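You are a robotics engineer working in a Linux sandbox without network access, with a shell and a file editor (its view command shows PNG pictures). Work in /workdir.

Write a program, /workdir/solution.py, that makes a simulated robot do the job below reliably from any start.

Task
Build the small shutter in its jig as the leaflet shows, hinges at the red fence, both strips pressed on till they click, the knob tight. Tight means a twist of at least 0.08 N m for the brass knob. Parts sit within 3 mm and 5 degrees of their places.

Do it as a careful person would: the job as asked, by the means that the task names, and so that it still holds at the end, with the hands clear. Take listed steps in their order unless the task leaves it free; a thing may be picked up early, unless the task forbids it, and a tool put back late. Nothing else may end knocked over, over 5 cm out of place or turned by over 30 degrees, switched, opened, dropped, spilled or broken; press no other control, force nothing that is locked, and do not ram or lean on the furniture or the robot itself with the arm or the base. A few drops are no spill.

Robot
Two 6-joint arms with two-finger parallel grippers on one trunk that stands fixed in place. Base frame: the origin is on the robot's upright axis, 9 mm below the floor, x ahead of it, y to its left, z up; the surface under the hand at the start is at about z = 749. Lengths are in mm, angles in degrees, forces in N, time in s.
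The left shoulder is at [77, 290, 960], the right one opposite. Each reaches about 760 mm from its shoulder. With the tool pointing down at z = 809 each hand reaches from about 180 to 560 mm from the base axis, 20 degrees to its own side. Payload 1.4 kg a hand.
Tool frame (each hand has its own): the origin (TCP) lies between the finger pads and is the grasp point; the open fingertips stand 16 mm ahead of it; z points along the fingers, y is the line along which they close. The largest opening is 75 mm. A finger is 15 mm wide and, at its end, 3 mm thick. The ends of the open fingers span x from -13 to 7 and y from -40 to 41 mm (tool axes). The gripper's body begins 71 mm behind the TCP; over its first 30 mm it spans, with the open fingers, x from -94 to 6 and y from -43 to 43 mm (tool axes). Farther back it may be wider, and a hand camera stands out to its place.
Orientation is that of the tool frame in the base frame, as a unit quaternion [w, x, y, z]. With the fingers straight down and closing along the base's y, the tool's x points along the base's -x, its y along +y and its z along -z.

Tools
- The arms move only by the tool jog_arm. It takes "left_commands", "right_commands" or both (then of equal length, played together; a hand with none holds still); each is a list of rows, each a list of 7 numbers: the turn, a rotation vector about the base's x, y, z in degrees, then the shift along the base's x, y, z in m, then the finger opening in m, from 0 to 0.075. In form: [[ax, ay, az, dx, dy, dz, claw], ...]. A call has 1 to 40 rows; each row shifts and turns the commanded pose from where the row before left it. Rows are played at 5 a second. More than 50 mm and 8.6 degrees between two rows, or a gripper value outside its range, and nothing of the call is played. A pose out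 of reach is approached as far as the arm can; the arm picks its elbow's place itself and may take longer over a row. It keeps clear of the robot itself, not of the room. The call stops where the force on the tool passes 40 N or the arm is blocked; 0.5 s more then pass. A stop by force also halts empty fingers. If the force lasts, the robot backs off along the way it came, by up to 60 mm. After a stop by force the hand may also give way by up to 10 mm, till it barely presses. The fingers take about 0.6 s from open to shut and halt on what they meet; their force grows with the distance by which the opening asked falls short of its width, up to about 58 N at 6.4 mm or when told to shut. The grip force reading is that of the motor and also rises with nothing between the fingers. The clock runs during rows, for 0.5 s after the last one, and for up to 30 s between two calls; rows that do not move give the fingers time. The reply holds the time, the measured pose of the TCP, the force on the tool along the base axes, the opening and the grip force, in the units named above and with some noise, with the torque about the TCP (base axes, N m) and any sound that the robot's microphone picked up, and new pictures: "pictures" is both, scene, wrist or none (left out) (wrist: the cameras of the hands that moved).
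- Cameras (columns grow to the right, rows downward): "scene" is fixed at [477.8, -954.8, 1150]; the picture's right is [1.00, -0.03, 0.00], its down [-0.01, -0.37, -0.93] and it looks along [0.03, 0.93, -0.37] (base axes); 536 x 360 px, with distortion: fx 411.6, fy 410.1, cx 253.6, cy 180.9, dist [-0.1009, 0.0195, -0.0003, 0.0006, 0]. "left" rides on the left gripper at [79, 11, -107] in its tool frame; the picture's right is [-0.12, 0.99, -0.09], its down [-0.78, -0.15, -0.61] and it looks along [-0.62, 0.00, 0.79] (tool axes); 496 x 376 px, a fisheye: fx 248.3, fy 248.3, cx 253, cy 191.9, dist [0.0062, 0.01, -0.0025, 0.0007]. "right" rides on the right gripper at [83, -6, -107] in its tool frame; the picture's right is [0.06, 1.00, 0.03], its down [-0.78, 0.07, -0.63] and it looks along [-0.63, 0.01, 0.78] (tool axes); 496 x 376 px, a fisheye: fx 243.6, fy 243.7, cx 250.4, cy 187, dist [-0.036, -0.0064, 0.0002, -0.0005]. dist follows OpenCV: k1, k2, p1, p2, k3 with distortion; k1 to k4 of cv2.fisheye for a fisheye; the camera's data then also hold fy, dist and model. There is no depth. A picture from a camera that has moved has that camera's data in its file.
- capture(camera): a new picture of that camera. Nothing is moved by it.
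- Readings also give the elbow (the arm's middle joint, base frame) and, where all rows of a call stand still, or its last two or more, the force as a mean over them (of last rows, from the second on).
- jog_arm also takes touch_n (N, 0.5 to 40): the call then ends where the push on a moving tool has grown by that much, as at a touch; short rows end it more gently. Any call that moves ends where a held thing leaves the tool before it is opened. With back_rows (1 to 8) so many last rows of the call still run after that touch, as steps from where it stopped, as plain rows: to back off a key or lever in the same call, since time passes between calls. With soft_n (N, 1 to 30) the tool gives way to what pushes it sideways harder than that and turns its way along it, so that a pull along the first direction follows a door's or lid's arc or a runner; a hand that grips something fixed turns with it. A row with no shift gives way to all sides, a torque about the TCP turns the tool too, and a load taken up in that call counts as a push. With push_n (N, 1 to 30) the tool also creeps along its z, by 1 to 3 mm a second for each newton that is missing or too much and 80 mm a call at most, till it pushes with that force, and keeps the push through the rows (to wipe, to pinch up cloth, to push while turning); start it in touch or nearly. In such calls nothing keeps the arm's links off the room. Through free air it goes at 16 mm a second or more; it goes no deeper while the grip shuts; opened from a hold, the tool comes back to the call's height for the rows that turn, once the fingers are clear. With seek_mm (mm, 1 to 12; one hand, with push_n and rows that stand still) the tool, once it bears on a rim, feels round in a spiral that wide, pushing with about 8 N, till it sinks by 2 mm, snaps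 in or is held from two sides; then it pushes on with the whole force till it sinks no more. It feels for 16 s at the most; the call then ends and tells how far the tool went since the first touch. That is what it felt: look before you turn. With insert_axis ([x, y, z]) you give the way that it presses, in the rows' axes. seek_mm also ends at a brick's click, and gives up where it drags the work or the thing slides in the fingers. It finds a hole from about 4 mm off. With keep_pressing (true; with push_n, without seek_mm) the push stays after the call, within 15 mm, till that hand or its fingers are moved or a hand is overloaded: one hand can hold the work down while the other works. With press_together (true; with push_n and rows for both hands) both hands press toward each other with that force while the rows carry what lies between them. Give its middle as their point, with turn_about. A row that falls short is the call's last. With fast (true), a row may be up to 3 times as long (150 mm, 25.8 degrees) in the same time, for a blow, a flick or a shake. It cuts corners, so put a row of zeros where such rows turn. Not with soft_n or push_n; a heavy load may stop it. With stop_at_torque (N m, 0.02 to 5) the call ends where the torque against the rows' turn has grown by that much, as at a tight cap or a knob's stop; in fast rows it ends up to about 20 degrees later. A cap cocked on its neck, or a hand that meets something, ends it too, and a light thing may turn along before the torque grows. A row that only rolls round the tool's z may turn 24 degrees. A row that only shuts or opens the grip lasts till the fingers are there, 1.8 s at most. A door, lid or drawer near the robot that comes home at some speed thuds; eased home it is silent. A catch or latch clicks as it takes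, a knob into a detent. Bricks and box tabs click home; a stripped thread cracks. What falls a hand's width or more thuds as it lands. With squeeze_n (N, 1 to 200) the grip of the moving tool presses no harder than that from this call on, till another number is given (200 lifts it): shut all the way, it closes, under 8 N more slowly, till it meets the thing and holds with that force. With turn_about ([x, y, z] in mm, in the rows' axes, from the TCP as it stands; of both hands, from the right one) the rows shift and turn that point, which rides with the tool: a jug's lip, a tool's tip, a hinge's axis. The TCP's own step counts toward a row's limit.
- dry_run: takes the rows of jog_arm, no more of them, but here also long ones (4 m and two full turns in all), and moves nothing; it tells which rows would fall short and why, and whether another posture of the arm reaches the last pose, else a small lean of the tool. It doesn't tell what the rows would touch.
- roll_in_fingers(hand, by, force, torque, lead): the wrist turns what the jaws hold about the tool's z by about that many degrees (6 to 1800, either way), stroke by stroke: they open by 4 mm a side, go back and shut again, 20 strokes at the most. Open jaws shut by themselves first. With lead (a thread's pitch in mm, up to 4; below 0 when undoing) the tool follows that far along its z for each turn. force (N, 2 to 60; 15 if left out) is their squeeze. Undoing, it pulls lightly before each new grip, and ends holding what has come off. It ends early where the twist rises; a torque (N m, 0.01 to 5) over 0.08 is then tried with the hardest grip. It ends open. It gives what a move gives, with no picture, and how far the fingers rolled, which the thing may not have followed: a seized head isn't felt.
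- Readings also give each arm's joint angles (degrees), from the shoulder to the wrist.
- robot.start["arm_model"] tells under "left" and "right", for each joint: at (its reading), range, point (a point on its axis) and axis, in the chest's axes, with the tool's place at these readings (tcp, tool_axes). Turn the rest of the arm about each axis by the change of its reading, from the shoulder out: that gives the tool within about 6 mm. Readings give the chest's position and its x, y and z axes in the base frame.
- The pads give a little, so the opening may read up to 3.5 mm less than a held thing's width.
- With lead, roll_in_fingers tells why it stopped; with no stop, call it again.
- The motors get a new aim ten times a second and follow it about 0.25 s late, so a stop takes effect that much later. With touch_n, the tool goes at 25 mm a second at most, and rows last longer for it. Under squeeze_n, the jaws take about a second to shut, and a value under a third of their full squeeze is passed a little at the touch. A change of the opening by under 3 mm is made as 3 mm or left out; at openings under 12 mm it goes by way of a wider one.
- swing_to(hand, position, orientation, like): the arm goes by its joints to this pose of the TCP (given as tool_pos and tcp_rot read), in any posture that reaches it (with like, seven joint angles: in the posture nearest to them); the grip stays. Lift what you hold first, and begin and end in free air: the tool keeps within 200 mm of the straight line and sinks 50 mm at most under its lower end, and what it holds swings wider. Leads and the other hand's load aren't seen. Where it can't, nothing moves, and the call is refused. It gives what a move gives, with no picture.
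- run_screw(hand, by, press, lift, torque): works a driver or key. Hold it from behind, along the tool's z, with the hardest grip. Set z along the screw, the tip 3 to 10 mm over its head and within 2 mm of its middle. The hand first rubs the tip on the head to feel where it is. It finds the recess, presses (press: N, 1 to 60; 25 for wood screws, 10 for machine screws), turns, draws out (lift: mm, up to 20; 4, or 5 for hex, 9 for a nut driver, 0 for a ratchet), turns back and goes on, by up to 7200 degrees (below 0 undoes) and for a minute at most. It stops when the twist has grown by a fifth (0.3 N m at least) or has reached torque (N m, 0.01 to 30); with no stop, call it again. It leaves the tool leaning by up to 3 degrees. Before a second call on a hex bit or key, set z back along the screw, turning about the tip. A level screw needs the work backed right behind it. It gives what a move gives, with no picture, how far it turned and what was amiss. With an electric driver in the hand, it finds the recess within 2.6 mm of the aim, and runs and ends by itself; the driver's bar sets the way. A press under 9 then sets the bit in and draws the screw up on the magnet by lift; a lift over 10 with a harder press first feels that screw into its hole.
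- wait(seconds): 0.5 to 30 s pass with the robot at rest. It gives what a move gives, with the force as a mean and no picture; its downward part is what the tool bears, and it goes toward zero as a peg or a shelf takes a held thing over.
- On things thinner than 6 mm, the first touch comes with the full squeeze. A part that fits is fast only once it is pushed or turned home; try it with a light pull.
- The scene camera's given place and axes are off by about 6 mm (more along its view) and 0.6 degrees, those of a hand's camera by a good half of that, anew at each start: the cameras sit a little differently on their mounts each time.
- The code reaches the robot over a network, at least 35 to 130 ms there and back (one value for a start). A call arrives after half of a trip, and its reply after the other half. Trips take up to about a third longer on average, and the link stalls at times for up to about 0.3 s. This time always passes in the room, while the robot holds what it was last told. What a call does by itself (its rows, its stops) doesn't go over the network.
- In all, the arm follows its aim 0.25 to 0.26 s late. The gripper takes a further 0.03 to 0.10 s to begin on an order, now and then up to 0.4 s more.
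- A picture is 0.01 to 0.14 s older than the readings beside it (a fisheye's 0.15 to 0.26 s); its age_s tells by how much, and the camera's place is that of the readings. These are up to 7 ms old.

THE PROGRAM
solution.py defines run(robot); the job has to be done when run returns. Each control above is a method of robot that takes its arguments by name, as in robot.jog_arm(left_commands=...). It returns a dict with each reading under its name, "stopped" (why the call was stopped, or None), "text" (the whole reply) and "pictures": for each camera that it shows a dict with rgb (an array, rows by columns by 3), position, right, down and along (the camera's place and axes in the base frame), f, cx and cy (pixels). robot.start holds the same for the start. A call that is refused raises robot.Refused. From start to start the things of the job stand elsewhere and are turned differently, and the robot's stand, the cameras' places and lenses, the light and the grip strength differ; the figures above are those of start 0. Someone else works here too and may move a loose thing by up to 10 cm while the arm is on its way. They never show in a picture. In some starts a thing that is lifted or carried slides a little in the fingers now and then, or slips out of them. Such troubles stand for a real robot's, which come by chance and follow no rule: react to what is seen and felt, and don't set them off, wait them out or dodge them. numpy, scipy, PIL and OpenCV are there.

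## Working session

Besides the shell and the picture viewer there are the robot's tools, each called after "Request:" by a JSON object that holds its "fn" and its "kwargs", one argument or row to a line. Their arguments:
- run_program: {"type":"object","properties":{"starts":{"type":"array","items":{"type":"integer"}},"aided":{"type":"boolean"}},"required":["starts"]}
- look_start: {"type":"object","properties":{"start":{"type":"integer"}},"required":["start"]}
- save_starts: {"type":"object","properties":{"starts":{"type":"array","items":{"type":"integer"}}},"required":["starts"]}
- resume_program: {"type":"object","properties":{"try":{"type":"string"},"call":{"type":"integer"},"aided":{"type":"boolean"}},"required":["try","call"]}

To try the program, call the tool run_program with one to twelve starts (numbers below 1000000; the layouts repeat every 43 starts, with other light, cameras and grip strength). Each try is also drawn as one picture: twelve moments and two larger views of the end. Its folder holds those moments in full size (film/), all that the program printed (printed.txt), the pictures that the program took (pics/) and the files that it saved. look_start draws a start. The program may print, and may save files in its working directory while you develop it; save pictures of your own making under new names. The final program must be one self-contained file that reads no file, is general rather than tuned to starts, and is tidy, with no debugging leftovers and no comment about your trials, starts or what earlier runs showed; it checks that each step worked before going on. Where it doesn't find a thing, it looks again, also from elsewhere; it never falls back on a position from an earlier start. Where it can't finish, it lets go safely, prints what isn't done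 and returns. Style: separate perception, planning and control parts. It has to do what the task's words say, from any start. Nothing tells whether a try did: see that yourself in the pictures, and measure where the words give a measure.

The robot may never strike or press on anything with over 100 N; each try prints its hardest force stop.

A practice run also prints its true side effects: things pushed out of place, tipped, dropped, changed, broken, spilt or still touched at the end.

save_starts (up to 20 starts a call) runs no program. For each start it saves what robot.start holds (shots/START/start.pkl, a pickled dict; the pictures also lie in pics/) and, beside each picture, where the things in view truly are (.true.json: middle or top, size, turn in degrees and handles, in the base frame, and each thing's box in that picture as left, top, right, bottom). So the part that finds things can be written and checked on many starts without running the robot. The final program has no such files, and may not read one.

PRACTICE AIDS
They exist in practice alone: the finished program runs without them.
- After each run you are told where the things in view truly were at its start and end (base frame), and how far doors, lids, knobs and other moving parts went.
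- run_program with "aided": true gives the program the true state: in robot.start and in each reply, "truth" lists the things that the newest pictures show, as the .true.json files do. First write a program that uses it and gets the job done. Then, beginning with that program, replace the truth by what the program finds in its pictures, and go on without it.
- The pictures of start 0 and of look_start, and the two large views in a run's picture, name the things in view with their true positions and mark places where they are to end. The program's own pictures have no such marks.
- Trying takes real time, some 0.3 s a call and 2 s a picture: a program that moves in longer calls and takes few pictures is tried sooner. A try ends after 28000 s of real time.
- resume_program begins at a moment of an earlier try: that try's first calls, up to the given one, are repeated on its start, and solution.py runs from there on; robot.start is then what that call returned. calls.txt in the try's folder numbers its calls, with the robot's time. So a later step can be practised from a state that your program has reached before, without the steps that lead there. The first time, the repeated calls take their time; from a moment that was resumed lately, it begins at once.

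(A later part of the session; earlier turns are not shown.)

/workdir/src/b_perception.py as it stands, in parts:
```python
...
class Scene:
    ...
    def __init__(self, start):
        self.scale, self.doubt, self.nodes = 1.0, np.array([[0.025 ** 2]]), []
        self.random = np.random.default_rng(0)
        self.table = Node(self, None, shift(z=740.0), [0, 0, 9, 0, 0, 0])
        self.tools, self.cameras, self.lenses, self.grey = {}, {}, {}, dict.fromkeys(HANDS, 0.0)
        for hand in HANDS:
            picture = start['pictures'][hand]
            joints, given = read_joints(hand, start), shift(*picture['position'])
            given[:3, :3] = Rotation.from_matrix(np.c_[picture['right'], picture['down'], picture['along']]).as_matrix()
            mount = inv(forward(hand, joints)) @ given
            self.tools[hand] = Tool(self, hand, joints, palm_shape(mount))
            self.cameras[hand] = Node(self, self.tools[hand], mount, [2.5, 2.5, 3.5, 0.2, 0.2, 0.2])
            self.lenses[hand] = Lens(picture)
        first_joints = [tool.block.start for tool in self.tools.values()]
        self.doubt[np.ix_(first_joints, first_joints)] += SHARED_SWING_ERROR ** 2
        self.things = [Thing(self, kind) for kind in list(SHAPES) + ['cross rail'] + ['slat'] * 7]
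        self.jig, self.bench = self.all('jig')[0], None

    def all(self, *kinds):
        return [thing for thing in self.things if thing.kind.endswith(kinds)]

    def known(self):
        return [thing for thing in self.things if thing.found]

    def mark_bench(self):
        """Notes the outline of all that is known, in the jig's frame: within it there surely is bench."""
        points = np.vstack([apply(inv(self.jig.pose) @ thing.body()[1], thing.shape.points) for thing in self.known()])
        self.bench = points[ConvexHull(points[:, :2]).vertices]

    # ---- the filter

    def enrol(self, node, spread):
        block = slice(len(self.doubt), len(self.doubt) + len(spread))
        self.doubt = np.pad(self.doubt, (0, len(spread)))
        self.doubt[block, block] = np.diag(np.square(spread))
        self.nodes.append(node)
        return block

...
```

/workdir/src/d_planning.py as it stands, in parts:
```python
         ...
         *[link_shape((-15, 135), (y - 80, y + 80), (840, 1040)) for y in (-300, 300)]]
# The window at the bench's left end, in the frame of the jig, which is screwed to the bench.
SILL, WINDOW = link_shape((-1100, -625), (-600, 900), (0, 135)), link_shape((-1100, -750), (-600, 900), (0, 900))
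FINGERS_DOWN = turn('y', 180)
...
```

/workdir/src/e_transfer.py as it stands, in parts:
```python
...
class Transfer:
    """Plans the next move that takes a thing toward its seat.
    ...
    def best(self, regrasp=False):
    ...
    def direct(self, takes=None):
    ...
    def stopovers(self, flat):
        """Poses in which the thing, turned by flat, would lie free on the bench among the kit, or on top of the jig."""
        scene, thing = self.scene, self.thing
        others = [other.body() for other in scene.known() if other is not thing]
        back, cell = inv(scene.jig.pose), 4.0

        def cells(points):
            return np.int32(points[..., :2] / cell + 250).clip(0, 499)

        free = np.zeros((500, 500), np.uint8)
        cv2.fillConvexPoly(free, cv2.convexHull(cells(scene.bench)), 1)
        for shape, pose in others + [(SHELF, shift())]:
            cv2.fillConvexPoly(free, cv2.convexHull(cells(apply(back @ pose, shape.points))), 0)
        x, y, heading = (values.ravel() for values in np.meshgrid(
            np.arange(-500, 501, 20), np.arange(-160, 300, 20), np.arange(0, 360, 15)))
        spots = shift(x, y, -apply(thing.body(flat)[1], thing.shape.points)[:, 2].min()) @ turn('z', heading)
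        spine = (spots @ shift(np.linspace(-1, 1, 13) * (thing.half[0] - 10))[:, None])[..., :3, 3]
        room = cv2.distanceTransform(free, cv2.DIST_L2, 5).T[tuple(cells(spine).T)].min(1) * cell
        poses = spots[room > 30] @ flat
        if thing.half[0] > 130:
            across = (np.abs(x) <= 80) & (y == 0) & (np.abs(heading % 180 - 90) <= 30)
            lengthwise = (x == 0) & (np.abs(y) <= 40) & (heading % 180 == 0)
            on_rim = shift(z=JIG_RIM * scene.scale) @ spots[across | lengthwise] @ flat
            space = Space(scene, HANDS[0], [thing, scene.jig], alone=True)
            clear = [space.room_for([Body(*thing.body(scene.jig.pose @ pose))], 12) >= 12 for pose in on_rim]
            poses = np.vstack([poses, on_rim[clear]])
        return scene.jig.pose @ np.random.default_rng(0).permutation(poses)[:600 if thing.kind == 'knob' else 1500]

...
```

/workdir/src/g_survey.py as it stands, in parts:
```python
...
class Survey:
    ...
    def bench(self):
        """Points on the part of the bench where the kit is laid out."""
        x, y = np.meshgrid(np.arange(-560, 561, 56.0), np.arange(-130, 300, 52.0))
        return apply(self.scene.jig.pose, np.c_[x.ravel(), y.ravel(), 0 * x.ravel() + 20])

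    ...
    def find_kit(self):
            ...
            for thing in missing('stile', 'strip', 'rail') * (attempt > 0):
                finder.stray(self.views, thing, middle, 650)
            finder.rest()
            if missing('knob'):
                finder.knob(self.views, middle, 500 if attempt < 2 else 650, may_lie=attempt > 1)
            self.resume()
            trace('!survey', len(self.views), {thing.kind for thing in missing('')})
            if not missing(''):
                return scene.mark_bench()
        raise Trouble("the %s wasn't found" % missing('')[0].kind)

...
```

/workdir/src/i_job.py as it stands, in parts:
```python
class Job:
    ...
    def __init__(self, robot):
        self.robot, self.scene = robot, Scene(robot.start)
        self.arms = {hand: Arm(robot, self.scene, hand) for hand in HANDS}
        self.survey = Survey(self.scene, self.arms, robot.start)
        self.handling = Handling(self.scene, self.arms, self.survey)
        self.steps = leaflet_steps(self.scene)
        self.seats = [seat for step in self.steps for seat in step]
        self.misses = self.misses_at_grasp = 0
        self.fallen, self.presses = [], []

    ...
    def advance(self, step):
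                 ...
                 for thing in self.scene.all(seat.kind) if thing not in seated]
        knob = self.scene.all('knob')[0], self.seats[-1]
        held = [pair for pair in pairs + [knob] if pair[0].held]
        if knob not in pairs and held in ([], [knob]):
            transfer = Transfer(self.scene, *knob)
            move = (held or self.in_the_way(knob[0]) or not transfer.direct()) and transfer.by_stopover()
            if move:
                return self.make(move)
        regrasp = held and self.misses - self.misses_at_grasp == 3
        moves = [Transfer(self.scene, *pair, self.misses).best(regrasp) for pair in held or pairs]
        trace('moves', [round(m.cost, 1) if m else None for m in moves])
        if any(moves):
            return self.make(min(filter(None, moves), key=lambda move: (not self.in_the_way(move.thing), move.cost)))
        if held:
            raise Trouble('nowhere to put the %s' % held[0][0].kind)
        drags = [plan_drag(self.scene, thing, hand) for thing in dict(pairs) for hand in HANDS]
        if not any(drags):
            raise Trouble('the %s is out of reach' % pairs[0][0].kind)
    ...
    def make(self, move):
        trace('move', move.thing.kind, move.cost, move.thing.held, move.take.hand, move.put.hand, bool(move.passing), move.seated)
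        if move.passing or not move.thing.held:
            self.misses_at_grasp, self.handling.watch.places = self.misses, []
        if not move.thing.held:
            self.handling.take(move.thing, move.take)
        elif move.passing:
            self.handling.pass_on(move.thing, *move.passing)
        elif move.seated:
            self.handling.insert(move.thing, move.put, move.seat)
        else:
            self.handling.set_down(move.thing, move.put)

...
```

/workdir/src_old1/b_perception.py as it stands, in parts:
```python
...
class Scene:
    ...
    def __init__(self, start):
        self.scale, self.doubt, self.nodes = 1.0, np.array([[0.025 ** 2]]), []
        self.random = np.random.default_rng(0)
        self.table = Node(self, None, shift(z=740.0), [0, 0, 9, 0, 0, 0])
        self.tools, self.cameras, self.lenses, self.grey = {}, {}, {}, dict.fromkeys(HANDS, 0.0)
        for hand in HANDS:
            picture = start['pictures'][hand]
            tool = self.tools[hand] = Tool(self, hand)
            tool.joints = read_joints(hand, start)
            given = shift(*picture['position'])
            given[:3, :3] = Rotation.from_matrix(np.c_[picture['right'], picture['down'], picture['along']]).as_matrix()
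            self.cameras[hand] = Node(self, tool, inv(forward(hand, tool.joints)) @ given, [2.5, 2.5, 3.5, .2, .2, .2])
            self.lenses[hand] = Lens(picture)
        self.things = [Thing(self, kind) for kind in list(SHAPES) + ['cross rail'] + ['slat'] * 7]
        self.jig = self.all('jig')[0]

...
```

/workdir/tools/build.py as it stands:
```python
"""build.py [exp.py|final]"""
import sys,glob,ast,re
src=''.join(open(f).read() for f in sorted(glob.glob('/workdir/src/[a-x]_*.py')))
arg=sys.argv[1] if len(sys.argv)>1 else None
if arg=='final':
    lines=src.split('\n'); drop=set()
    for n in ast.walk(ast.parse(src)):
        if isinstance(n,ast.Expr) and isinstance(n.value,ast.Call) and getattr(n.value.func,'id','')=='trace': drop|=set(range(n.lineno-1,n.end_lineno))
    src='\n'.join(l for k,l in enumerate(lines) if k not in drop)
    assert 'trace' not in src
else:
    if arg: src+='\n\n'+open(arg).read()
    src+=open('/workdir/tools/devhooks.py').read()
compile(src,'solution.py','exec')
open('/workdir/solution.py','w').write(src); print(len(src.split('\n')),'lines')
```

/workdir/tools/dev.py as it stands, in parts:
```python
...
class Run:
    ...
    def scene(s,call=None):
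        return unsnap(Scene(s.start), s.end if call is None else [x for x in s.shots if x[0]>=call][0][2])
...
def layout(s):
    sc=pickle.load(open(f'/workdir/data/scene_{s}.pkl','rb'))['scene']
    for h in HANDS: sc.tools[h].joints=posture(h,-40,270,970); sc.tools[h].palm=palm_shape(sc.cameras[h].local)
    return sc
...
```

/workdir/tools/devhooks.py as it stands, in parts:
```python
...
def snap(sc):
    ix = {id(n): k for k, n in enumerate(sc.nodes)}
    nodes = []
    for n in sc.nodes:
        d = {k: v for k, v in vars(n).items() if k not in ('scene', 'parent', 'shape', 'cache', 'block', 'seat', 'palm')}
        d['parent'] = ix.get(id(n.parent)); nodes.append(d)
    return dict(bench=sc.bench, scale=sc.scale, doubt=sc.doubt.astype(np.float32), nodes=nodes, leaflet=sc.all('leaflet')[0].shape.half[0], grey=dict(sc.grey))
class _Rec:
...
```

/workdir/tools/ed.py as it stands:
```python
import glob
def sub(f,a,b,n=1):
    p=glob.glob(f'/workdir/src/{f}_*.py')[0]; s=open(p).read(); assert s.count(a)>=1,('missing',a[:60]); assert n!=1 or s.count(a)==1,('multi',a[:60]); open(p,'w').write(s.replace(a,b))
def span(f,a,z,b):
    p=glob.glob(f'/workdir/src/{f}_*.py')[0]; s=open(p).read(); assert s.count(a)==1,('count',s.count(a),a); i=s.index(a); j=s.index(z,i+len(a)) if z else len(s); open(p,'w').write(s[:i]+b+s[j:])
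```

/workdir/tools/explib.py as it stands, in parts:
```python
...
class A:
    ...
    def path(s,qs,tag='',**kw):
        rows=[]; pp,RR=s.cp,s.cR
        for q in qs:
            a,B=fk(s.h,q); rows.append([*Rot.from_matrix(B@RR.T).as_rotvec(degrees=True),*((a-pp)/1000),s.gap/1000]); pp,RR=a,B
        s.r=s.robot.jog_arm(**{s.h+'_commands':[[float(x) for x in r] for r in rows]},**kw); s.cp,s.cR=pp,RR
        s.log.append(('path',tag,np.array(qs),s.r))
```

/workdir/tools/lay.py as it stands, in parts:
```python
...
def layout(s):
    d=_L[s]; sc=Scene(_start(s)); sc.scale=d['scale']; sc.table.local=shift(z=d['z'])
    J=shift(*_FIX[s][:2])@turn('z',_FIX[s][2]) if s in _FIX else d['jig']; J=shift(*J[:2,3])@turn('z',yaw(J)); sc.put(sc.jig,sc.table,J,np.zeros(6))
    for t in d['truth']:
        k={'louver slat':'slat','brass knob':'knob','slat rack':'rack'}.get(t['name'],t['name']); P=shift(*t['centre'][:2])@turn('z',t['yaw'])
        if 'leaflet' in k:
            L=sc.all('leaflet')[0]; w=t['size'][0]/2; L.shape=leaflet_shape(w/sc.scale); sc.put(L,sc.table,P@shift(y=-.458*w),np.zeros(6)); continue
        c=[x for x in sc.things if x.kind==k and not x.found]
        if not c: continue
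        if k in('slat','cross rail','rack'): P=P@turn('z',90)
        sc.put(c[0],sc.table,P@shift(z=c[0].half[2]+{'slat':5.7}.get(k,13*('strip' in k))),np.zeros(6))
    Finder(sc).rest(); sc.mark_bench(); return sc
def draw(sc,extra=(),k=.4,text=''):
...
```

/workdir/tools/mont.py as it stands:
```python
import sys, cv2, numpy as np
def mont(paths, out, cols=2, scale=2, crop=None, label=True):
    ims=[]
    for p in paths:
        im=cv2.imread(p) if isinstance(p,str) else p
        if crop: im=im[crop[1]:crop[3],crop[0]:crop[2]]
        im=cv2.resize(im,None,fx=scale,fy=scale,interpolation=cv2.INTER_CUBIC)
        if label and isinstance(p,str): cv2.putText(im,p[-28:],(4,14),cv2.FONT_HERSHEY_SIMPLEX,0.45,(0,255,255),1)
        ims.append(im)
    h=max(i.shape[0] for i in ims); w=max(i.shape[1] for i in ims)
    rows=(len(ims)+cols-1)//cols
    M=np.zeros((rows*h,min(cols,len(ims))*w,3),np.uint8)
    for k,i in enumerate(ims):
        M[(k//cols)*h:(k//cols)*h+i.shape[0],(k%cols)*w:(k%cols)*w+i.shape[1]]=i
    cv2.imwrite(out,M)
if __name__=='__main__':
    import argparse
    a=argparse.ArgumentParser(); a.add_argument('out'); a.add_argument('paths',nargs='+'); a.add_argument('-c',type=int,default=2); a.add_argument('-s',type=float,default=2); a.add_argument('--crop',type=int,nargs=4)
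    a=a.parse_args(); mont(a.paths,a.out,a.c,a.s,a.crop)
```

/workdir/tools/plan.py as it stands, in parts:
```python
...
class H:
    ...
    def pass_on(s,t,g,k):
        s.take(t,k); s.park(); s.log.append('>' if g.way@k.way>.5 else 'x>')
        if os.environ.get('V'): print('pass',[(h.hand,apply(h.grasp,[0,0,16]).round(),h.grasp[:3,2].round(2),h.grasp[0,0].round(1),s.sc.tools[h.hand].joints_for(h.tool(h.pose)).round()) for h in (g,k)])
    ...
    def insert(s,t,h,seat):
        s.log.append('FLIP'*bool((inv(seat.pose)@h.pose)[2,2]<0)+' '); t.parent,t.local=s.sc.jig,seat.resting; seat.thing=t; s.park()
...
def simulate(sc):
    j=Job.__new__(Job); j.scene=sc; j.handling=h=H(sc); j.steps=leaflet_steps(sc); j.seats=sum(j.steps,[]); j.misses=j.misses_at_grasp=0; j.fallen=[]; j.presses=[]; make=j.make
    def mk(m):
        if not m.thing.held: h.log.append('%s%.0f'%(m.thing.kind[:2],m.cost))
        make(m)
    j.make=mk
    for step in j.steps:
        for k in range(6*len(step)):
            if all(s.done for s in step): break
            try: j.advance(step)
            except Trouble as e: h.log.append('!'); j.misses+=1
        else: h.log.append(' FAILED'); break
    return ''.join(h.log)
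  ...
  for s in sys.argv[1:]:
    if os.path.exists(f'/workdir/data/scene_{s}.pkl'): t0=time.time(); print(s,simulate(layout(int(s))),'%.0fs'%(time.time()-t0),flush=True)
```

```bash
cd /workdir && cat > /tmp/e.py <<'EOF'
import sys; sys.path.insert(0,'tools')
from ed import *
sub('b',"self.jig, self.bench = self.all('jig')[0], None","self.jig = self.all('jig')[0]")
span('b',"    def mark_bench(self):","    # ---- the filter","")
sub('g',"return scene.mark_bench()","return")
sub('d',"""# The window at the bench's left end, in the frame of the jig, which is screwed to the bench.
""","""# The bench's front part and the window at its left end, in the frame of the jig, which is screwed to the bench.
BENCH = np.array([(-600, -186), (600, -186), (600, 330), (-600, 330)])
""")
sub('e',"cv2.fillConvexPoly(free, cv2.convexHull(cells(scene.bench)), 1)","cv2.fillConvexPoly(free, cells(BENCH), 1)")
sub('e',"np.arange(-160, 300, 20)","np.arange(-148, 300, 20)")
sub('e',"would lie free on the bench among the kit, or on top of the jig","would lie free on the bench or on top of the jig")
EOF
python3 /tmp/e.py
sed -i 's/; sc.bench=d.get(.bench.)//' tools/dev.py; sed -i 's/bench=sc.bench, //; /sc.bench = d.get/d; /if sc.bench is None/d' tools/devhooks.py; sed -i 's/ sc.mark_bench();//' tools/lay.py; grep -n "bench" tools/*.py; cat tools/dev.py | sed -n 1,70p; timeout 500 python3 tools/plan.py 40 23
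```

```text
import os; os.environ["OPENBLAS_NUM_THREADS"]="1"
import sys,glob,pickle,time,os
sys.path.insert(0,'/workdir/tools')
for _f in sorted(glob.glob('/workdir/src/[a-x]_*.py')): exec(compile(open(_f).read(),_f,'exec'))
from mont import mont
np.set_printoptions(precision=2,suppress=True,linewidth=170)
def survey_views(path):
    log=pickle.load(open(path,'rb')); st=log[0][1]; V=[]
    def mk(h,r,p): return View(h,p,{k:read_joints(k,r) for k in HANDS},{k:r[k+'_finger_gap'] for k in HANDS})
    V=[mk(h,st,st['pictures'][h]) for h in HANDS]
    for e in log[1:]:
        if e[0]=='go': r=e[4]
        if e[0]=='shot': V.append(mk(e[1],r,e[4]['pictures'][e[1]]))
    return st,V
def overlay(sc,v,things=None,k=2,text=''):
    sv=sc.save(); e=sc.outline(v,things or sc.known()); sc.restore(sv)
    im=cv2.resize(v.picture['rgb'][...,::-1],None,fx=k,fy=k,interpolation=cv2.INTER_CUBIC)
    cv2.drawContours(im,cv2.findContours(cv2.resize(v.clear,None,fx=k,fy=k),cv2.RETR_LIST,cv2.CHAIN_APPROX_SIMPLE)[0],-1,(255,0,255),1)
    if len(e.pixels):
        o,s=v.steps_across(e,e.pixels); ok=((np.abs(o)<1.1)&(s>0)).any(1)
        for p,g in zip(e.pixels,ok): cv2.circle(im,tuple(np.round(((p+.5)*k-.5)*4).astype(int)),5,(255,0,0) if g else (0,0,255),-1,cv2.LINE_AA,2)
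    cv2.putText(im,text,(4,16),0,.55,(0,255,255),2)
    return im
def yaw(T): return np.degrees(np.arctan2(T[1,0],T[0,0]))
def rectify(sc,v,T,xr,yr,k=4,grid=10):
    a,b=np.meshgrid(np.arange(xr[0],xr[1],1/k),np.arange(yr[1],yr[0],-1/k)); cam=sc.enter(v)
    im=resample(np.ascontiguousarray(v.picture['rgb'][...,::-1]),sc.lenses[v.hand].project(apply(inv(cam)@T,np.dstack([a,b,0*a])*sc.scale)),cv2.INTER_CUBIC)
    for x in range(-1000,1000,grid):
        for y in range(-1000,1000,grid):
            i,j=int(round((yr[1]-y)*k)),int(round((x-xr[0])*k))
            if 0<=i<im.shape[0] and 0<=j<im.shape[1]:
                big=x%(5*grid)==0 and y%(5*grid)==0; cv2.circle(im,(j,i),2 if big else 1,(0,0,255) if big else (255,0,0),-1)
                if big: cv2.putText(im,f'{x},{y}',(j+3,i-3),0,.4,(0,255,255))
    return im

def trace(*a): pass
def alltruth(s):
    log=pickle.load(open(f'/workdir/runs/010_start{s}/log.pkl','rb')); T={}
    for e in log:
        for t in e[-1].get('truth',[]): T[(t['name'],tuple(t['centre']))]=t
    return list(T.values())
import json
def unsnap(sc,d):
    sc.scale=d['scale']; sc.doubt=_grow(sc,d['doubt'].astype(float)); sc.grey=d['grey']
    for n,f in zip(sc.nodes,d['nodes']):
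        vars(n).update(f); n.parent=None if f['parent'] is None else sc.nodes[f['parent']]
        if isinstance(n,Tool): n.local=np.pad(n.local,(0,21-len(n.local)))
    sc.all('leaflet')[0].shape=leaflet_shape(d['leaflet']); return sc
class Run:
    def __init__(s,name):
        s.dir=sorted(glob.glob(f'/workdir/runs/*{name}'))[-1]; vars(s).update(pickle.load(open(s.dir+'/log.pkl','rb')))
    def scene(s,call=None):
        return unsnap(Scene(s.start), s.end if call is None else [x for x in s.shots if x[0]>=call][0][2])
    def after(s,call):
        return unsnap(Scene(s.start), s.snaps.get(call,s.end))
    def view(s,call):
        call,h,_=[x for x in s.shots if x[0]>=call][0]
        r=[c[2] for c in s.calls[:call] if 'time_s' in c[2]]; r=r[-1] if r else s.start
        f=sorted(glob.glob(f'{s.dir}/pics/*.png'),key=lambda f:int(os.path.basename(f).split('_')[0]))[-len(s.shots):][[x[0] for x in s.shots].index(call)]; assert h in f; p=json.load(open(f[:-3]+'json')); p['rgb']=cv2.imread(f)[...,::-1].copy()
        v=View(h,p,{k:read_joints(k,r) for k in HANDS},{k:r[k+'_finger_gap'] for k in HANDS}); v.call=call; return v
    def views(s,a=0,b=1e9):
        V=[View(h,s.start['pictures'][h],{k:read_joints(k,s.start) for k in HANDS},dict.fromkeys(HANDS,75.)) for h in HANDS] if a==0 else []
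        for v in V: v.call=0
        return V+[s.view(x[0]) for x in s.shots if a<=x[0]<=b]

def _grow(sc,P):
    if len(P)<len(sc.doubt):
        for t in sc.tools.values(): P=np.insert(np.insert(P,[t.block.stop-3]*3,0,0),[t.block.stop-3]*3,0,1)
    return P
def layout(s):
40 kn10_st7_st1 hi17_hi10 cr3 DRAGl61 cr8_cr1 sl12 sl1 sl10 sl8 sl6 sl5 sl5 sl4 sl3 th1 tw12 kn1 stroke32 27s
23 hi2 st4 cr4 DRAGl138 cr6_cr1 sl2 sl2 sl3 sl4 sl6 sl7 sl9 sl7 th2 tw2 kn6_kn1 stroke32 42s
```

```bash
cd /workdir && python3 - <<'EOF'
s=open('tools/plan.py').read()
s=s.replace("""    if os.path.exists(f'/workdir/data/scene_{s}.pkl'): t0=time.time(); print(s,simulate(layout(int(s))),'%.0fs'%(time.time()-t0),flush=True)""","""    s,*seed=s.split(':')
    if os.path.exists(f'/workdir/data/scene_{s}.pkl'):
        t0=time.time(); sc=layout(int(s))
        if seed: sc.random=np.random.default_rng(int(seed[0]))
        print(s,*seed,simulate(sc),'%.0fs'%(time.time()-t0),flush=True)""")
s=s.replace("for step in j.steps:","for step in j.steps[:int(os.environ.get('STEPS',99))]:")
open('tools/plan.py','w').write(s)
EOF
(STEPS=2 timeout 550 python3 tools/plan.py 23:1 23:2 23:3 23:4 23:5 23:6 > /tmp/a.txt &  STEPS=2 timeout 550 python3 tools/plan.py 23:7 23:8 23:9 23:10 23:11 23:12 > /tmp/b.txt; wait); cat /tmp/a.txt /tmp/b.txt
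```

```text
23 1 hi2 st4 cr4 DRAGl139 cr6_cr1  9s
23 2 hi2 st4 cr4 DRAGl138 cr6_cr1  9s
23 3 hi2 st4 cr4 DRAGl138 cr6_cr1  9s
23 4 hi2 st4 cr4 DRAGl115 cr6_cr1  9s
23 5 hi2 st4 cr4 DRAGl133 cr6_cr1  9s
23 6 hi2 st4 cr4 DRAGl135 cr6_cr1  9s
23 7 hi2 st4 cr4 DRAGl130 cr6_cr1  9s
23 8 hi2 st4 cr4 DRAGl129 cr6_cr1  9s
23 9 hi2 st4 cr4 DRAGl120 cr6_cr1  9s
23 10 hi2 st4 cr4 DRAGl117 cr6_cr1  9s
23 11 hi2 st4 cr4 DRAGl128 cr6_cr1  8s
23 12 hi2 st4 cr4 DRAGl132 cr6_cr1  9s
```

```bash
cd /workdir && sed -n 252,270p src/e_transfer.py; cat src/f_control.py
```

```text
        station.cost[0, number], station.holds[0, number] = 0, Hold(station.hand, thing.pose, self.grasps, number, 0)
        return stations

    def best(self, regrasp=False):
        moves = [None if regrasp else self.direct()]
        detours = [(self.hand_to_hand, self.FAR_COST), (self.by_turning_over, self.FAR_COST)]
        if self.thing.kind == 'slat':
            detours = [(self.by_relay, self.DETOUR_COST + 6)] * (not regrasp) + detours + [(self.by_stopover, self.TOPPLING_COST)]
        else:
            detours = [(self.by_stopover, self.DETOUR_COST + 3)] + detours
        for detour, too_dear in detours:
            if all(move.cost > too_dear for move in filter(None, moves)):
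                moves.append(detour())
        return min(filter(None, moves), key=lambda move: move.cost, default=None)

    def move(self, cost, take, put, passing=None, seated=True):
        return SimpleNamespace(thing=self.thing, seat=self.seat, cost=cost, take=take, put=put, passing=passing, seated=seated)

    def direct(self, takes=None):


# ======================================================================================================================
# Control: moving soft arms with sticky joints
# ======================================================================================================================

LAG = np.array([0.3, 0.85, 0.5, 0.25, 0.38, 0.36])
SHAKE = LAG * [1, 1, -1, 1, 1, 1]
STIFFNESS = np.radians([80, 80, 80, 11, 11, 11])
FULL_SQUEEZE = 200
FADING = np.linspace(1.8, 0.6, 8) * (-1) ** np.arange(8)


class Trouble(Exception):
    """A step didn't work out; the job looks again and tries anew."""


class Lost(Trouble):
    """A thing isn't where it was believed to be."""

    def __init__(self, thing):
        super().__init__("the %s isn't where it should be" % thing.kind)
        self.thing = thing


class Arm:
    """Moves one arm. Its aim is the posture that it would come to rest in if its joints had no friction."""

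    def __init__(self, robot, scene, hand):
        self.robot, self.scene, self.hand, self.tool = robot, scene, hand, scene.tools[hand]
        self.aim, self.opening, self.reply, self.heard = self.tool.joints, OPEN, robot.start, ''

    def take(self, reply):
        self.reply = reply
        self.heard += str(reply.get('heard', ''))
        for hand, tool in self.scene.tools.items():
            tool.follow(read_joints(hand, reply), reply[hand + '_finger_gap'])

    def rows(self, postures):
        """Rows for jog_arm that lead through the postures, each with the posture that it ends in."""
        rows, last = [], self.aim
        for joints in postures:
            before, after = forward(self.hand, last), forward(self.hand, joints)
            step = np.r_[to_twist(after @ inv(before))[3:], (after - before)[:3, 3] / 1000]
            parts = int(max(norm(step[:3]) / 8.3, norm(step[3:]) / 0.048)) + 1
            row = [*map(float, step / parts), float(self.opening / 1000)]
            rows += [(row, reached) for reached in np.linspace(last, joints, parts + 1)[1:]]
            last = joints
        return rows

    def play(self, postures, opening=None, **options):
        """Commands the postures one after the other. Tells whether the arm went through them all."""
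        self.opening = self.opening if opening is None else min(opening, OPEN)
        rows = self.rows(postures)
        for first in range(0, len(rows), 40):
            commands, reached = zip(*rows[first:first + 40])
            self.take(self.robot.jog_arm(**{self.hand + '_commands': list(commands)}, **options))
            self.aim = reached[-1]
            if self.reply['stopped'] or any('out of reach' in key for key in self.reply):
                trace('stopped', self.hand, self.reply['stopped'], {k: v for k, v in self.reply.items() if 'reach' in k})
                self.aim = self.tool.joints
                return False
        return True

    def travel(self, route, opening=None):
        """Follows a route through free air and waits till the arm is at rest."""
        if route is None:
            raise Trouble('no free way for the %s arm' % self.hand)
        stops = [self.aim, *route]
        postures = [joints for pair in zip(stops, stops[1:]) for joints in between(self.hand, *pair, 32, 7)]
        if not self.play(postures + postures[-1:] * 2, opening):
            raise Trouble('the %s arm was stopped on its way' % self.hand)
        self.aim = np.clip(self.aim, self.tool.joints - LAG - 1.2, self.tool.joints + LAG + 1.2)

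    def shake(self, goal, opening=None):
        """Moves to a posture and shakes the joints loose there with a fading to and fro."""
        shaken = [goal + SHAKE * share for share in FADING]
        if not self.play(between(self.hand, self.aim, goal, 12, 5) + shaken + [goal], opening):
            raise Trouble('the %s arm met something' % self.hand)

    def settle(self, pose, sideways=1.0, upward=3.0, opening=None):
        """Brings the tool to a pose in free air, within the tolerances if it can, and learns from what it misses by."""
        goal = self.reaching(pose)
        wanted = forward(self.hand, goal)
        for gain in (0.45, 0.35, 0.3, 0.3):
            self.shake(goal, opening)
            self.aim = goal + gain * (self.tool.joints - goal)
            reached = forward(self.hand, self.tool.joints)
            off, turned = (reached - wanted)[:3, 3], to_twist(reached @ inv(wanted))[5]
            trace('settle', self.hand, goal[2].round(), off, turned)
            if norm([*off[:2], 2 * turned]) < sideways and abs(off[2]) < upward:
                return

    def reaching(self, pose, slack=2.5):
        joints = self.tool.joints_for(pose)
        if joint_room(joints) < -slack:
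            raise Trouble('out of reach of the %s arm' % self.hand)
        return joints

    def strain(self, joints, force):
        """How far past a posture the joints have to be told to go for the fingertips to press with a force in N."""
        frames = joint_frames(self.hand, joints)
        rates = (adjoint(shift(*-apply(frames[6], [0, 0, FINGERTIP]))) @ joint_twists(frames))[:3]
        return np.degrees(rates.T @ force) / 1000 / STIFFNESS

    def glide(self, *poses, stride=3.0, force=(0, 0, 0)):
        """Moves the tool straight through the poses, its joints kept loose and commanded ahead of their lag."""
        postures, last = [], self.tool.joints
        for start, pose in zip((self.tool.pose, *poses), poses):
            way, goal = to_twist(inv(start) @ pose), self.reaching(pose)
            count = int(max(norm(way[:3]), 2 * norm(way[3:])) / stride) + 2
            ahead, last = LAG * np.clip((goal - last) / 0.25, -1, 1), goal
            postures += [self.reaching(start @ from_twist(way * share), 6) + 0.5 * ahead
                         for share in np.sin(np.linspace(0, np.pi / 2, count + 1)[1:]) ** 2]
        postures = [joints + 0.7 * SHAKE * (-1) ** k for k, joints in enumerate(postures + [last + 0.3 * ahead] * 2)]
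        return self.play([joints + self.strain(joints, force) for joints in postures + [last]])

    def bear(self, joints, forces):
        """Presses at a posture with one force after the other, the joints kept loose. Gives the tool's place."""
        ahead = LAG * np.clip(self.strain(joints, [0, 0, -10]), -1, 1) * [0, 1, 1, 0, 0, 0]
        shakes = np.outer([*(-1) ** np.arange(len(forces) - 1), 0], SHAKE)
        self.play([joints + (ahead + shake) / 2 + self.strain(joints, force) for shake, force in zip(shakes, forces)])
        return self.tool.pose[:3, 3]

    def feel_in(self, pose, rows=74):
        """Bears down lightly at a pose while a growing sideways force goes round, so that a peg finds its hole.

        Tells whether the tool is then held from both sides.
        """
        joints, down = self.reaching(pose), np.array([0, 0, -3.0])
        across = 2.4 * turn('z', joints[0])[:3, 1]
        around = turn('z', 57 * np.arange(-rows, 0))[:, :3, :3] @ np.linspace(across / 8 + 0.4 * down, across + down, rows)[..., None]
        ends = self.bear(joints, [*around[..., 0], *[down + across] * 6]), self.bear(joints, [down, *[down - across] * 6])
        middle = self.bear(joints, [down] * 5)
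        trace('felt', joints[2].round(), norm(np.subtract(*ends)[:2]), *[end - pose[:3, 3] for end in (*ends, middle)])
        return norm(np.subtract(*ends)[:2]) < 10 and norm((middle - pose[:3, 3])[:2]) < 7

    def rise(self, height, up=(0, 0, 1)):
        """Lifts the tool, and also draws it inward where the arm is too short for that."""
        inward = unit((SHOULDER[self.hand] - self.tool.pose[:3, 3]) * [1, 1, 0])
        for pose in shift(*np.outer(inward, [0, 10, 25, 50, -15])) @ shift(*np.multiply(up, height)) @ self.tool.pose:
            if joint_room(self.tool.joints_for(pose)) > min(joint_room(self.tool.joints) - 1, 0):
                return self.glide(pose, stride=8)

    def push(self, force, rows=4):
        """Leans on what the hand or its load touches with a force in N, and lets up again. Gives the force read."""
        rest = self.tool.joints
        strain, rising = self.strain(rest, force), np.linspace(0, 1, int(norm(force) / 3) + 2)[1:]
        self.play([rest + strain * share for share in rising] + [rest + strain + SHAKE * (-1) ** k for k in range(rows)]
                  + [rest + strain])
        felt = np.array(self.reply[self.hand + '_contact_force'])
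        trace('pushed', force, felt, self.tool.joints - rest)
        self.play(list(np.linspace(self.aim, self.tool.joints, len(rising) // 2 + 2)[1:]))
        return felt

    def twist(self, poses):
        """Turns what the hand holds through the poses, bearing down lightly. Gives the torque read against the turn."""
        self.play([joints + self.strain(joints, [0, 0, -2]) for joints in map(self.reaching, poses)])
        return self.reply[self.hand + '_wrist_torque'][2]

    def grip(self, opening, squeeze=FULL_SQUEEZE):
        self.play([self.aim] * (2 if squeeze == FULL_SQUEEZE else 5), opening, squeeze_n=squeeze)
        return self.tool.gap

    def look(self):
        tools = self.scene.tools.items()
        return View(self.hand, self.robot.capture(camera=self.hand)['pictures'][self.hand],
                    {hand: tool.joints for hand, tool in tools}, {hand: tool.gap for hand, tool in tools})
```

```bash
cd /workdir && cat > /tmp/e.py <<'EOF'
import sys; sys.path.insert(0,'tools')
from ed import *
span('e',"    def best(self, regrasp=False):","    def direct(self",'''    def best(self, regrasp=False, passes=0):
        """The cheapest move. Each pass from hand to hand that the thing has been through makes another one dearer."""
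        moves = [None if regrasp else self.direct()]
        detours = [(self.hand_to_hand, self.FAR_COST), (self.by_turning_over, self.FAR_COST)]
        if self.thing.kind == 'slat':
            detours[:0] = [(self.by_relay, self.DETOUR_COST + 6)] * (not regrasp)
            detours.append((self.by_stopover, self.TOPPLING_COST))
        else:
            detours.insert(0, (self.by_stopover, self.DETOUR_COST + 3))
        for detour, too_dear in detours:
            if all(move.cost > too_dear for move in filter(None, moves)):
                moves.append(detour())
        return min(filter(None, moves), default=None,
                   key=lambda move: move.cost + passes * self.FAR_COST * bool(move.passing))

    def move(self, cost, take, put, passing=None, seated=True):
        return SimpleNamespace(thing=self.thing, seat=self.seat, cost=cost, take=take, put=put,
                               passing=passing, seated=seated)

''')
sub('i',"self.misses = self.misses_at_grasp = 0","self.misses = self.misses_at_grasp = self.passes = 0")
sub('i',"""        regrasp = held and self.misses - self.misses_at_grasp == 3
        moves = [Transfer(self.scene, *pair, self.misses).best(regrasp) for pair in held or pairs]""","""        regrasp, self.passes = held and self.misses - self.misses_at_grasp == 3, self.passes * bool(held)
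        moves = [Transfer(self.scene, *pair, self.misses).best(regrasp, self.passes) for pair in held or pairs]""")
sub('i',"""            self.handling.pass_on(move.thing, *move.passing)
""","""            self.handling.pass_on(move.thing, *move.passing)
            self.passes += 1
""")
EOF
python3 /tmp/e.py; sed -i 's/j.misses=j.misses_at_grasp=0/j.misses=j.misses_at_grasp=j.passes=0/' tools/plan.py; grep -n "misses_at_grasp" tools/*.py exp/*.py; (timeout 570 python3 tools/plan.py $(seq 0 2 42) > /tmp/a.txt &  timeout 570 python3 tools/plan.py $(seq 1 2 42) > /tmp/b.txt; wait); sort -n /tmp/a.txt /tmp/b.txt
```

```text
tools/devhooks.py:74:    j.handling = Handling(sc, j.arms, j.survey); j.steps = leaflet_steps(sc); j.seats = sum(j.steps, []); j.misses = j.misses_at_grasp = 0; j.fallen, j.presses = [], []
tools/plan.py:22:    j=Job.__new__(Job); j.scene=sc; j.handling=h=H(sc); j.steps=leaflet_steps(sc); j.seats=sum(j.steps,[]); j.misses=j.misses_at_grasp=j.passes=0; j.fallen=[]; j.presses=[]; make=j.make
0 kn7_hi4 st8_st1 cr1 cr6 sl8 sl1 sl9 sl1 sl9 sl5 sl4 sl3 sl2 sl2 th1 tw3 kn1 stroke31 18s
1 kn9_st1 hi7_hi1 cr2 cr5 sl4 sl3 sl2 sl2 sl2 sl1 sl1 sl1 th2 tw7_tw2 kn1 stroke32 23s
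2 kn10_hi14 st10_st2 cr1 cr5 sl6 sl5 sl5 sl3 sl5 sl4 sl4[OUT j[12. 20. 21.] r[5, 3, 16]] sl3 th8 tw10_tw1 kn1 stroke32 20s
3 kn6_st6_st1 hi10_hi3 cr1 cr7 sl8 sl1 sl6 sl5 sl3 sl3 sl2 sl1 sl1 th2 tw3 kn1 stroke31 27s
4 hi1 st4 cr1 DRAGl85 cr9_cr1 sl3 sl6 sl7 sl12 sl8 sl1 sl8 sl1 sl5 sl5 tw1 th1 kn1 stroke32 15s
5 hi4 st7_st1 cr1 cr4 sl3 sl3 sl3 sl2 sl2 sl2 sl2 sl2 th1 tw2 kn1 stroke28 11s
6 kn7_hi6 st7_st1 cr1 cr7 sl6 sl4 sl3 sl3 sl2 sl2 sl2 sl1 th1 tw2 kn1 stroke32 19s
7 hi1 st1 cr1 cr10_cr1 sl2 sl2 sl2 sl7 sl7 sl4 sl4 sl3 tw1 th1 kn1 stroke26 27s
8 kn7_st7_st2 hi10_hi6 cr1 cr9_cr1 sl5 sl8 sl11 sl12 sl5 sl4 sl3 sl3 th4 tw10 kn1 stroke31 27s
9 hi1 st1 cr1 cr7 sl2 sl3 sl9 sl10 sl8 sl1 sl5 sl5 sl4 tw1 th1 kn1 stroke29 15s
10 kn6_st6_st1 hi7_hi1 cr3 DRAGl80 cr7_cr1 sl8 sl6 sl5 sl4 sl4 sl3 sl2 sl2 tw1 th1 kn1 stroke31 21s
11 kn28_st6_st1 hi8_hi3 cr1 cr7 sl5 sl4 sl3 sl3 sl2 sl2 sl1 sl1 th4 tw8_tw3 kn1 stroke31 15s
12 kn9_st8_st2 hi11_hi5 cr1 cr8_cr1 sl10 sl1 sl10 sl1 sl7 sl5 sl4 sl3 sl3 sl2 th5 tw12 kn1 stroke31 23s
13 kn10_hi6 st9_st2 cr1 cr7 sl4 sl3 sl3 sl3 sl2 sl2 sl1 sl1 th7 tw9_tw2 kn1 stroke32 14s
14 kn9_st7_st1 hi9_hi3 cr1 cr7 sl9 sl8 sl7 sl4 sl3 sl3 sl2 sl2 th2 tw8_tw3 kn1 stroke32 19s
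15 hi3 st6_st1 cr10 DRAGl74 DRAGl42 cr13_cr1 sl7 sl8 sl10 sl9 sl8 sl7 sl6 sl5 th1 tw3 kn6_kn1 stroke31 47s
17 hi5 st6[OUT j[13. 20. 22.] r[8, 16, 16]]_st1 cr1 DRAGl54 cr15_cr1 sl3 sl3 sl2 sl2 sl1 sl1 sl1 sl1 th1 tw1 kn1 stroke32 16s
18 st2[OUT j[12. 28. 31.] r[2, 16, 16]] hi2 cr1 cr50_cr7_cr1 sl2 sl2 sl8 sl6 sl5 sl3 sl3 sl2 tw1 th1 kn1 stroke27 24s
19 hi8_hi1 st6_st1 cr1 cr11_cr1 sl9 sl6 sl5 sl4 sl3 sl3 sl2 sl2 tw1 th1[OUT j[30. 33. 34.] r[10, 15, 15]] kn2 stroke32 14s
20 st6 hi8_hi3 cr1 cr6 sl2 sl2 sl2 sl1 sl1 sl1 sl1 sl1 th1 tw3 kn2 stroke32 9s
21 kn9_st8_st2 hi11_hi5 cr1 cr8 sl6 sl5 sl4 sl4 sl3 sl2 sl2 sl2 th4 tw9_tw5 kn1 stroke31 16s
22 kn9_st7_st1 hi7_hi2 cr1 cr10_cr1 sl5 sl4 sl3 sl3 sl2 sl2 sl1 sl1 th1 tw7_tw2 kn1 stroke31 27s
23 hi2 st4 cr4 DRAGl138 cr6_cr1 sl2 sl2 sl3 sl4 sl6 sl7 sl9 sl7 th2 tw2 kn6_kn1 stroke32 41s
24 hi9_hi2 st7_st1 cr1 cr12_cr1 sl3 sl10 sl1 sl7 sl5 sl4 sl4 sl3 sl2 th1 tw1 kn1 stroke32 17s
25 kn7_hi6 st10_st4 cr1 DRAGl130 cr6_cr1 sl9 sl1 sl7 sl5 sl4 sl3 sl3 sl2 sl2 th1 tw2 kn1 stroke32 32s
26 hi1[OUT j[13. 17. 17.] r[11, 16, 16]] st6[OUT j[14. 26. 27.] r[8, 16, 16]]_st1 cr1 cr5 sl5 sl3 sl3 sl2 sl2 sl1 sl1 sl1 th1[OUT j[23. 30. 31.] r[8, 12, 13]] tw2[OUT j[25. 41. 41.] r[7, 16, 16]] kn3 stroke24 7s
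27 kn8_st1 hi3 cr4 DRAGl21 DRAGl33 DRAGl57 cr17_cr1 sl5 sl7 sl13 sl10 sl8 sl7 sl6 sl5 th1 tw3 kn1 stroke31 34s
28 kn10_hi9_hi6 st7_st2 cr1 DRAGl71 cr11_cr1 sl6 sl5 sl4 sl3 sl3 sl2 sl2 sl2 th3 tw10_tw6 kn1 stroke31 20s
29 kn8_st11_st4 hi9_hi3 cr8 DRAGl75 cr10 sl8 sl6 sl5 sl5 sl4 sl3 sl3 sl2 th1 tw3 kn1 stroke31 15s
30 hi2 st3 cr2 cr11_cr1 sl2 sl3 sl6 sl9 sl7 sl6 sl5 sl4 th1 tw1 kn2 stroke32 31s
31 st1 hi6_hi1 cr1 cr7 sl3 sl8 sl1 sl4 sl4 sl3 sl2 sl2 sl2 tw1 th1 kn6_kn1 stroke32 15s
32 kn27_st1 hi3 cr1 cr7_cr1 sl9 sl1 sl8 sl1 sl6 sl4 sl3 sl3 sl2 sl2 th2 tw4 kn1 stroke32 26s
33 hi1 st2 cr2 cr9_cr1 sl1 sl1 sl2 sl4 sl11 sl1 sl11 sl1 sl11 sl7 tw1 th2 kn2 stroke31 22s
34 hi2[OUT j[10. 37. 37.] r[6, 13, 16]] st5[OUT j[11. 37. 36.] r[6, 16, 16]] cr1 cr10_cr2 sl11 sl3 sl15 sl2 sl15 sl2 sl9 sl5 sl4 sl3 sl3 tw1 th4 kn1 stroke14 25s
35 kn9_st6_st1 hi12_hi4 DRAGl75 cr4 DRAGl20 cr15_cr1 sl6 sl8 sl11 sl10 sl8 sl6 sl5 sl4 th2 tw8 kn1 stroke31 45s
36 kn8_st1 hi7 cr2 cr8_cr1 sl10 sl1 sl9 sl7 sl6 sl5 sl4 sl3 sl3 th1 tw8 kn1 stroke31 18s
37 kn7_hi3 st11_st4 cr1 cr4 sl6 sl5 sl4 sl3 sl3 sl3 sl2 sl2 th1 tw3 kn1 stroke32 12s
38 hi2 st6_st1 cr2 cr6 sl5 sl4 sl3 sl3 sl2 sl2 sl2 sl2 th2 tw2 kn4 stroke31 7s
39 kn7_st2 hi4 cr1 cr16_cr1 sl8 sl8 sl7 sl6 sl5 sl3 sl3 sl3 th1 tw3 kn1 stroke32 28s
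40 kn10_st7_st1 hi17_hi10 cr3 DRAGl61 cr8_cr1 sl12 sl1 sl10 sl8 sl6 sl5 sl5 sl4 sl3 th1 tw12 kn1 stroke32 24s
41 kn8_st7_st1 hi7_hi2 cr5 cr10_cr1 sl8 sl7 sl6 sl4 sl3 sl3 sl2 sl2 th1 tw2 kn1 stroke31 16s
```

```bash
cd /workdir && sed -i 's/j.misses = j.misses_at_grasp = 0/j.misses = j.misses_at_grasp = j.passes = 0/' tools/devhooks.py && python3 tools/build.py && python3 -c "import solution"; cat tools/sm.py; cat tools/ev.py
```

```text
2944 lines
"""sm.py RUNPREFIX: events of runs"""
import sys,glob,re
for d in sorted(glob.glob(f'/workdir/runs/{sys.argv[1]}*'),key=lambda d:(d.split('_start')[0],int(d.split('start')[1]))):
    try: L=open(d+'/trace.txt').read().split('\n')
    except OSError: print(d,'NO TRACE'); continue
    out=[];last=None
    for l in L:
        m=re.match(r'(\d+)\|\d+ !(.*)',l)
        if not m: continue
        t=m[2].replace('trouble the ','').replace("isn't where it should be",'LOST').replace('reply jog_arm ','')
        if re.match(r'survey 1\d set',t): continue
        if 'left the tool' in t: t='SLIP'
        t=re.sub(r"\{'(\w+) hand out of reach.*?: \"?'?row \d+ \(row \d+: (.*?);.*",r'\1: \2',t)
        t=re.sub(r'pressed (\w+)-hole strip',r'p\1',t)
        t=t[:110]
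        if t==last: out[-1]+='*'
        else: out.append(f'{m[1]} {t}')
        last=t
    if len(out)>16: out=out[:11]+['...']+out[-4:]
    P=open(d+'/printed.txt').read().strip().split('\n')
    print('==',d.split('/')[-1],'|',' '.join(p[:45] for p in P[-3:]));print('   ','; '.join(out))
"""ev.py run [a b]: all events, short"""
import sys,glob,re
d=glob.glob(f'/workdir/runs/*{sys.argv[1]}')[-1]; a,b=map(int,sys.argv[2:4]) if len(sys.argv)>2 else (0,1e9); out=[];last=None
for l in open(d+'/trace.txt'):
    m=re.match(r'(\d+)\|\d+ !(.*)',l)
    if not m or not a<=int(m[1])<=b: continue
    t=m[2]
    for x,y in (('trouble the ',''),("isn't where it should be",'LOST'),('reply jog_arm ',''),(' from the right',''),('search ','?'),('-hole strip',''),('cross ',''),('trouble ','')): t=t.replace(x,y)
    if re.match(r"survey 1\d set|dropped|\{'heard': 'snap|pressed.*True",t): continue
    if 'left the tool' in t: t='SLIP'
    t=re.sub(r"\{'(\w+) hand out of reach.*?: \"?'?row \d+ \(row \d+: (.*?);.*",r'\1: \2',t)
    t=re.sub(r' False \[.*','-',t); t=re.sub(r'\. *(?=[ \]])','',t); t=re.sub(r' +',' ',t).replace('[ ','[').replace(' True','')[:90]
    if t==last: out[-1]+='*'
    else: out.append(f'{m[1]} {t}')
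    last=t
print('==',d[14:],'; '.join(out))
```

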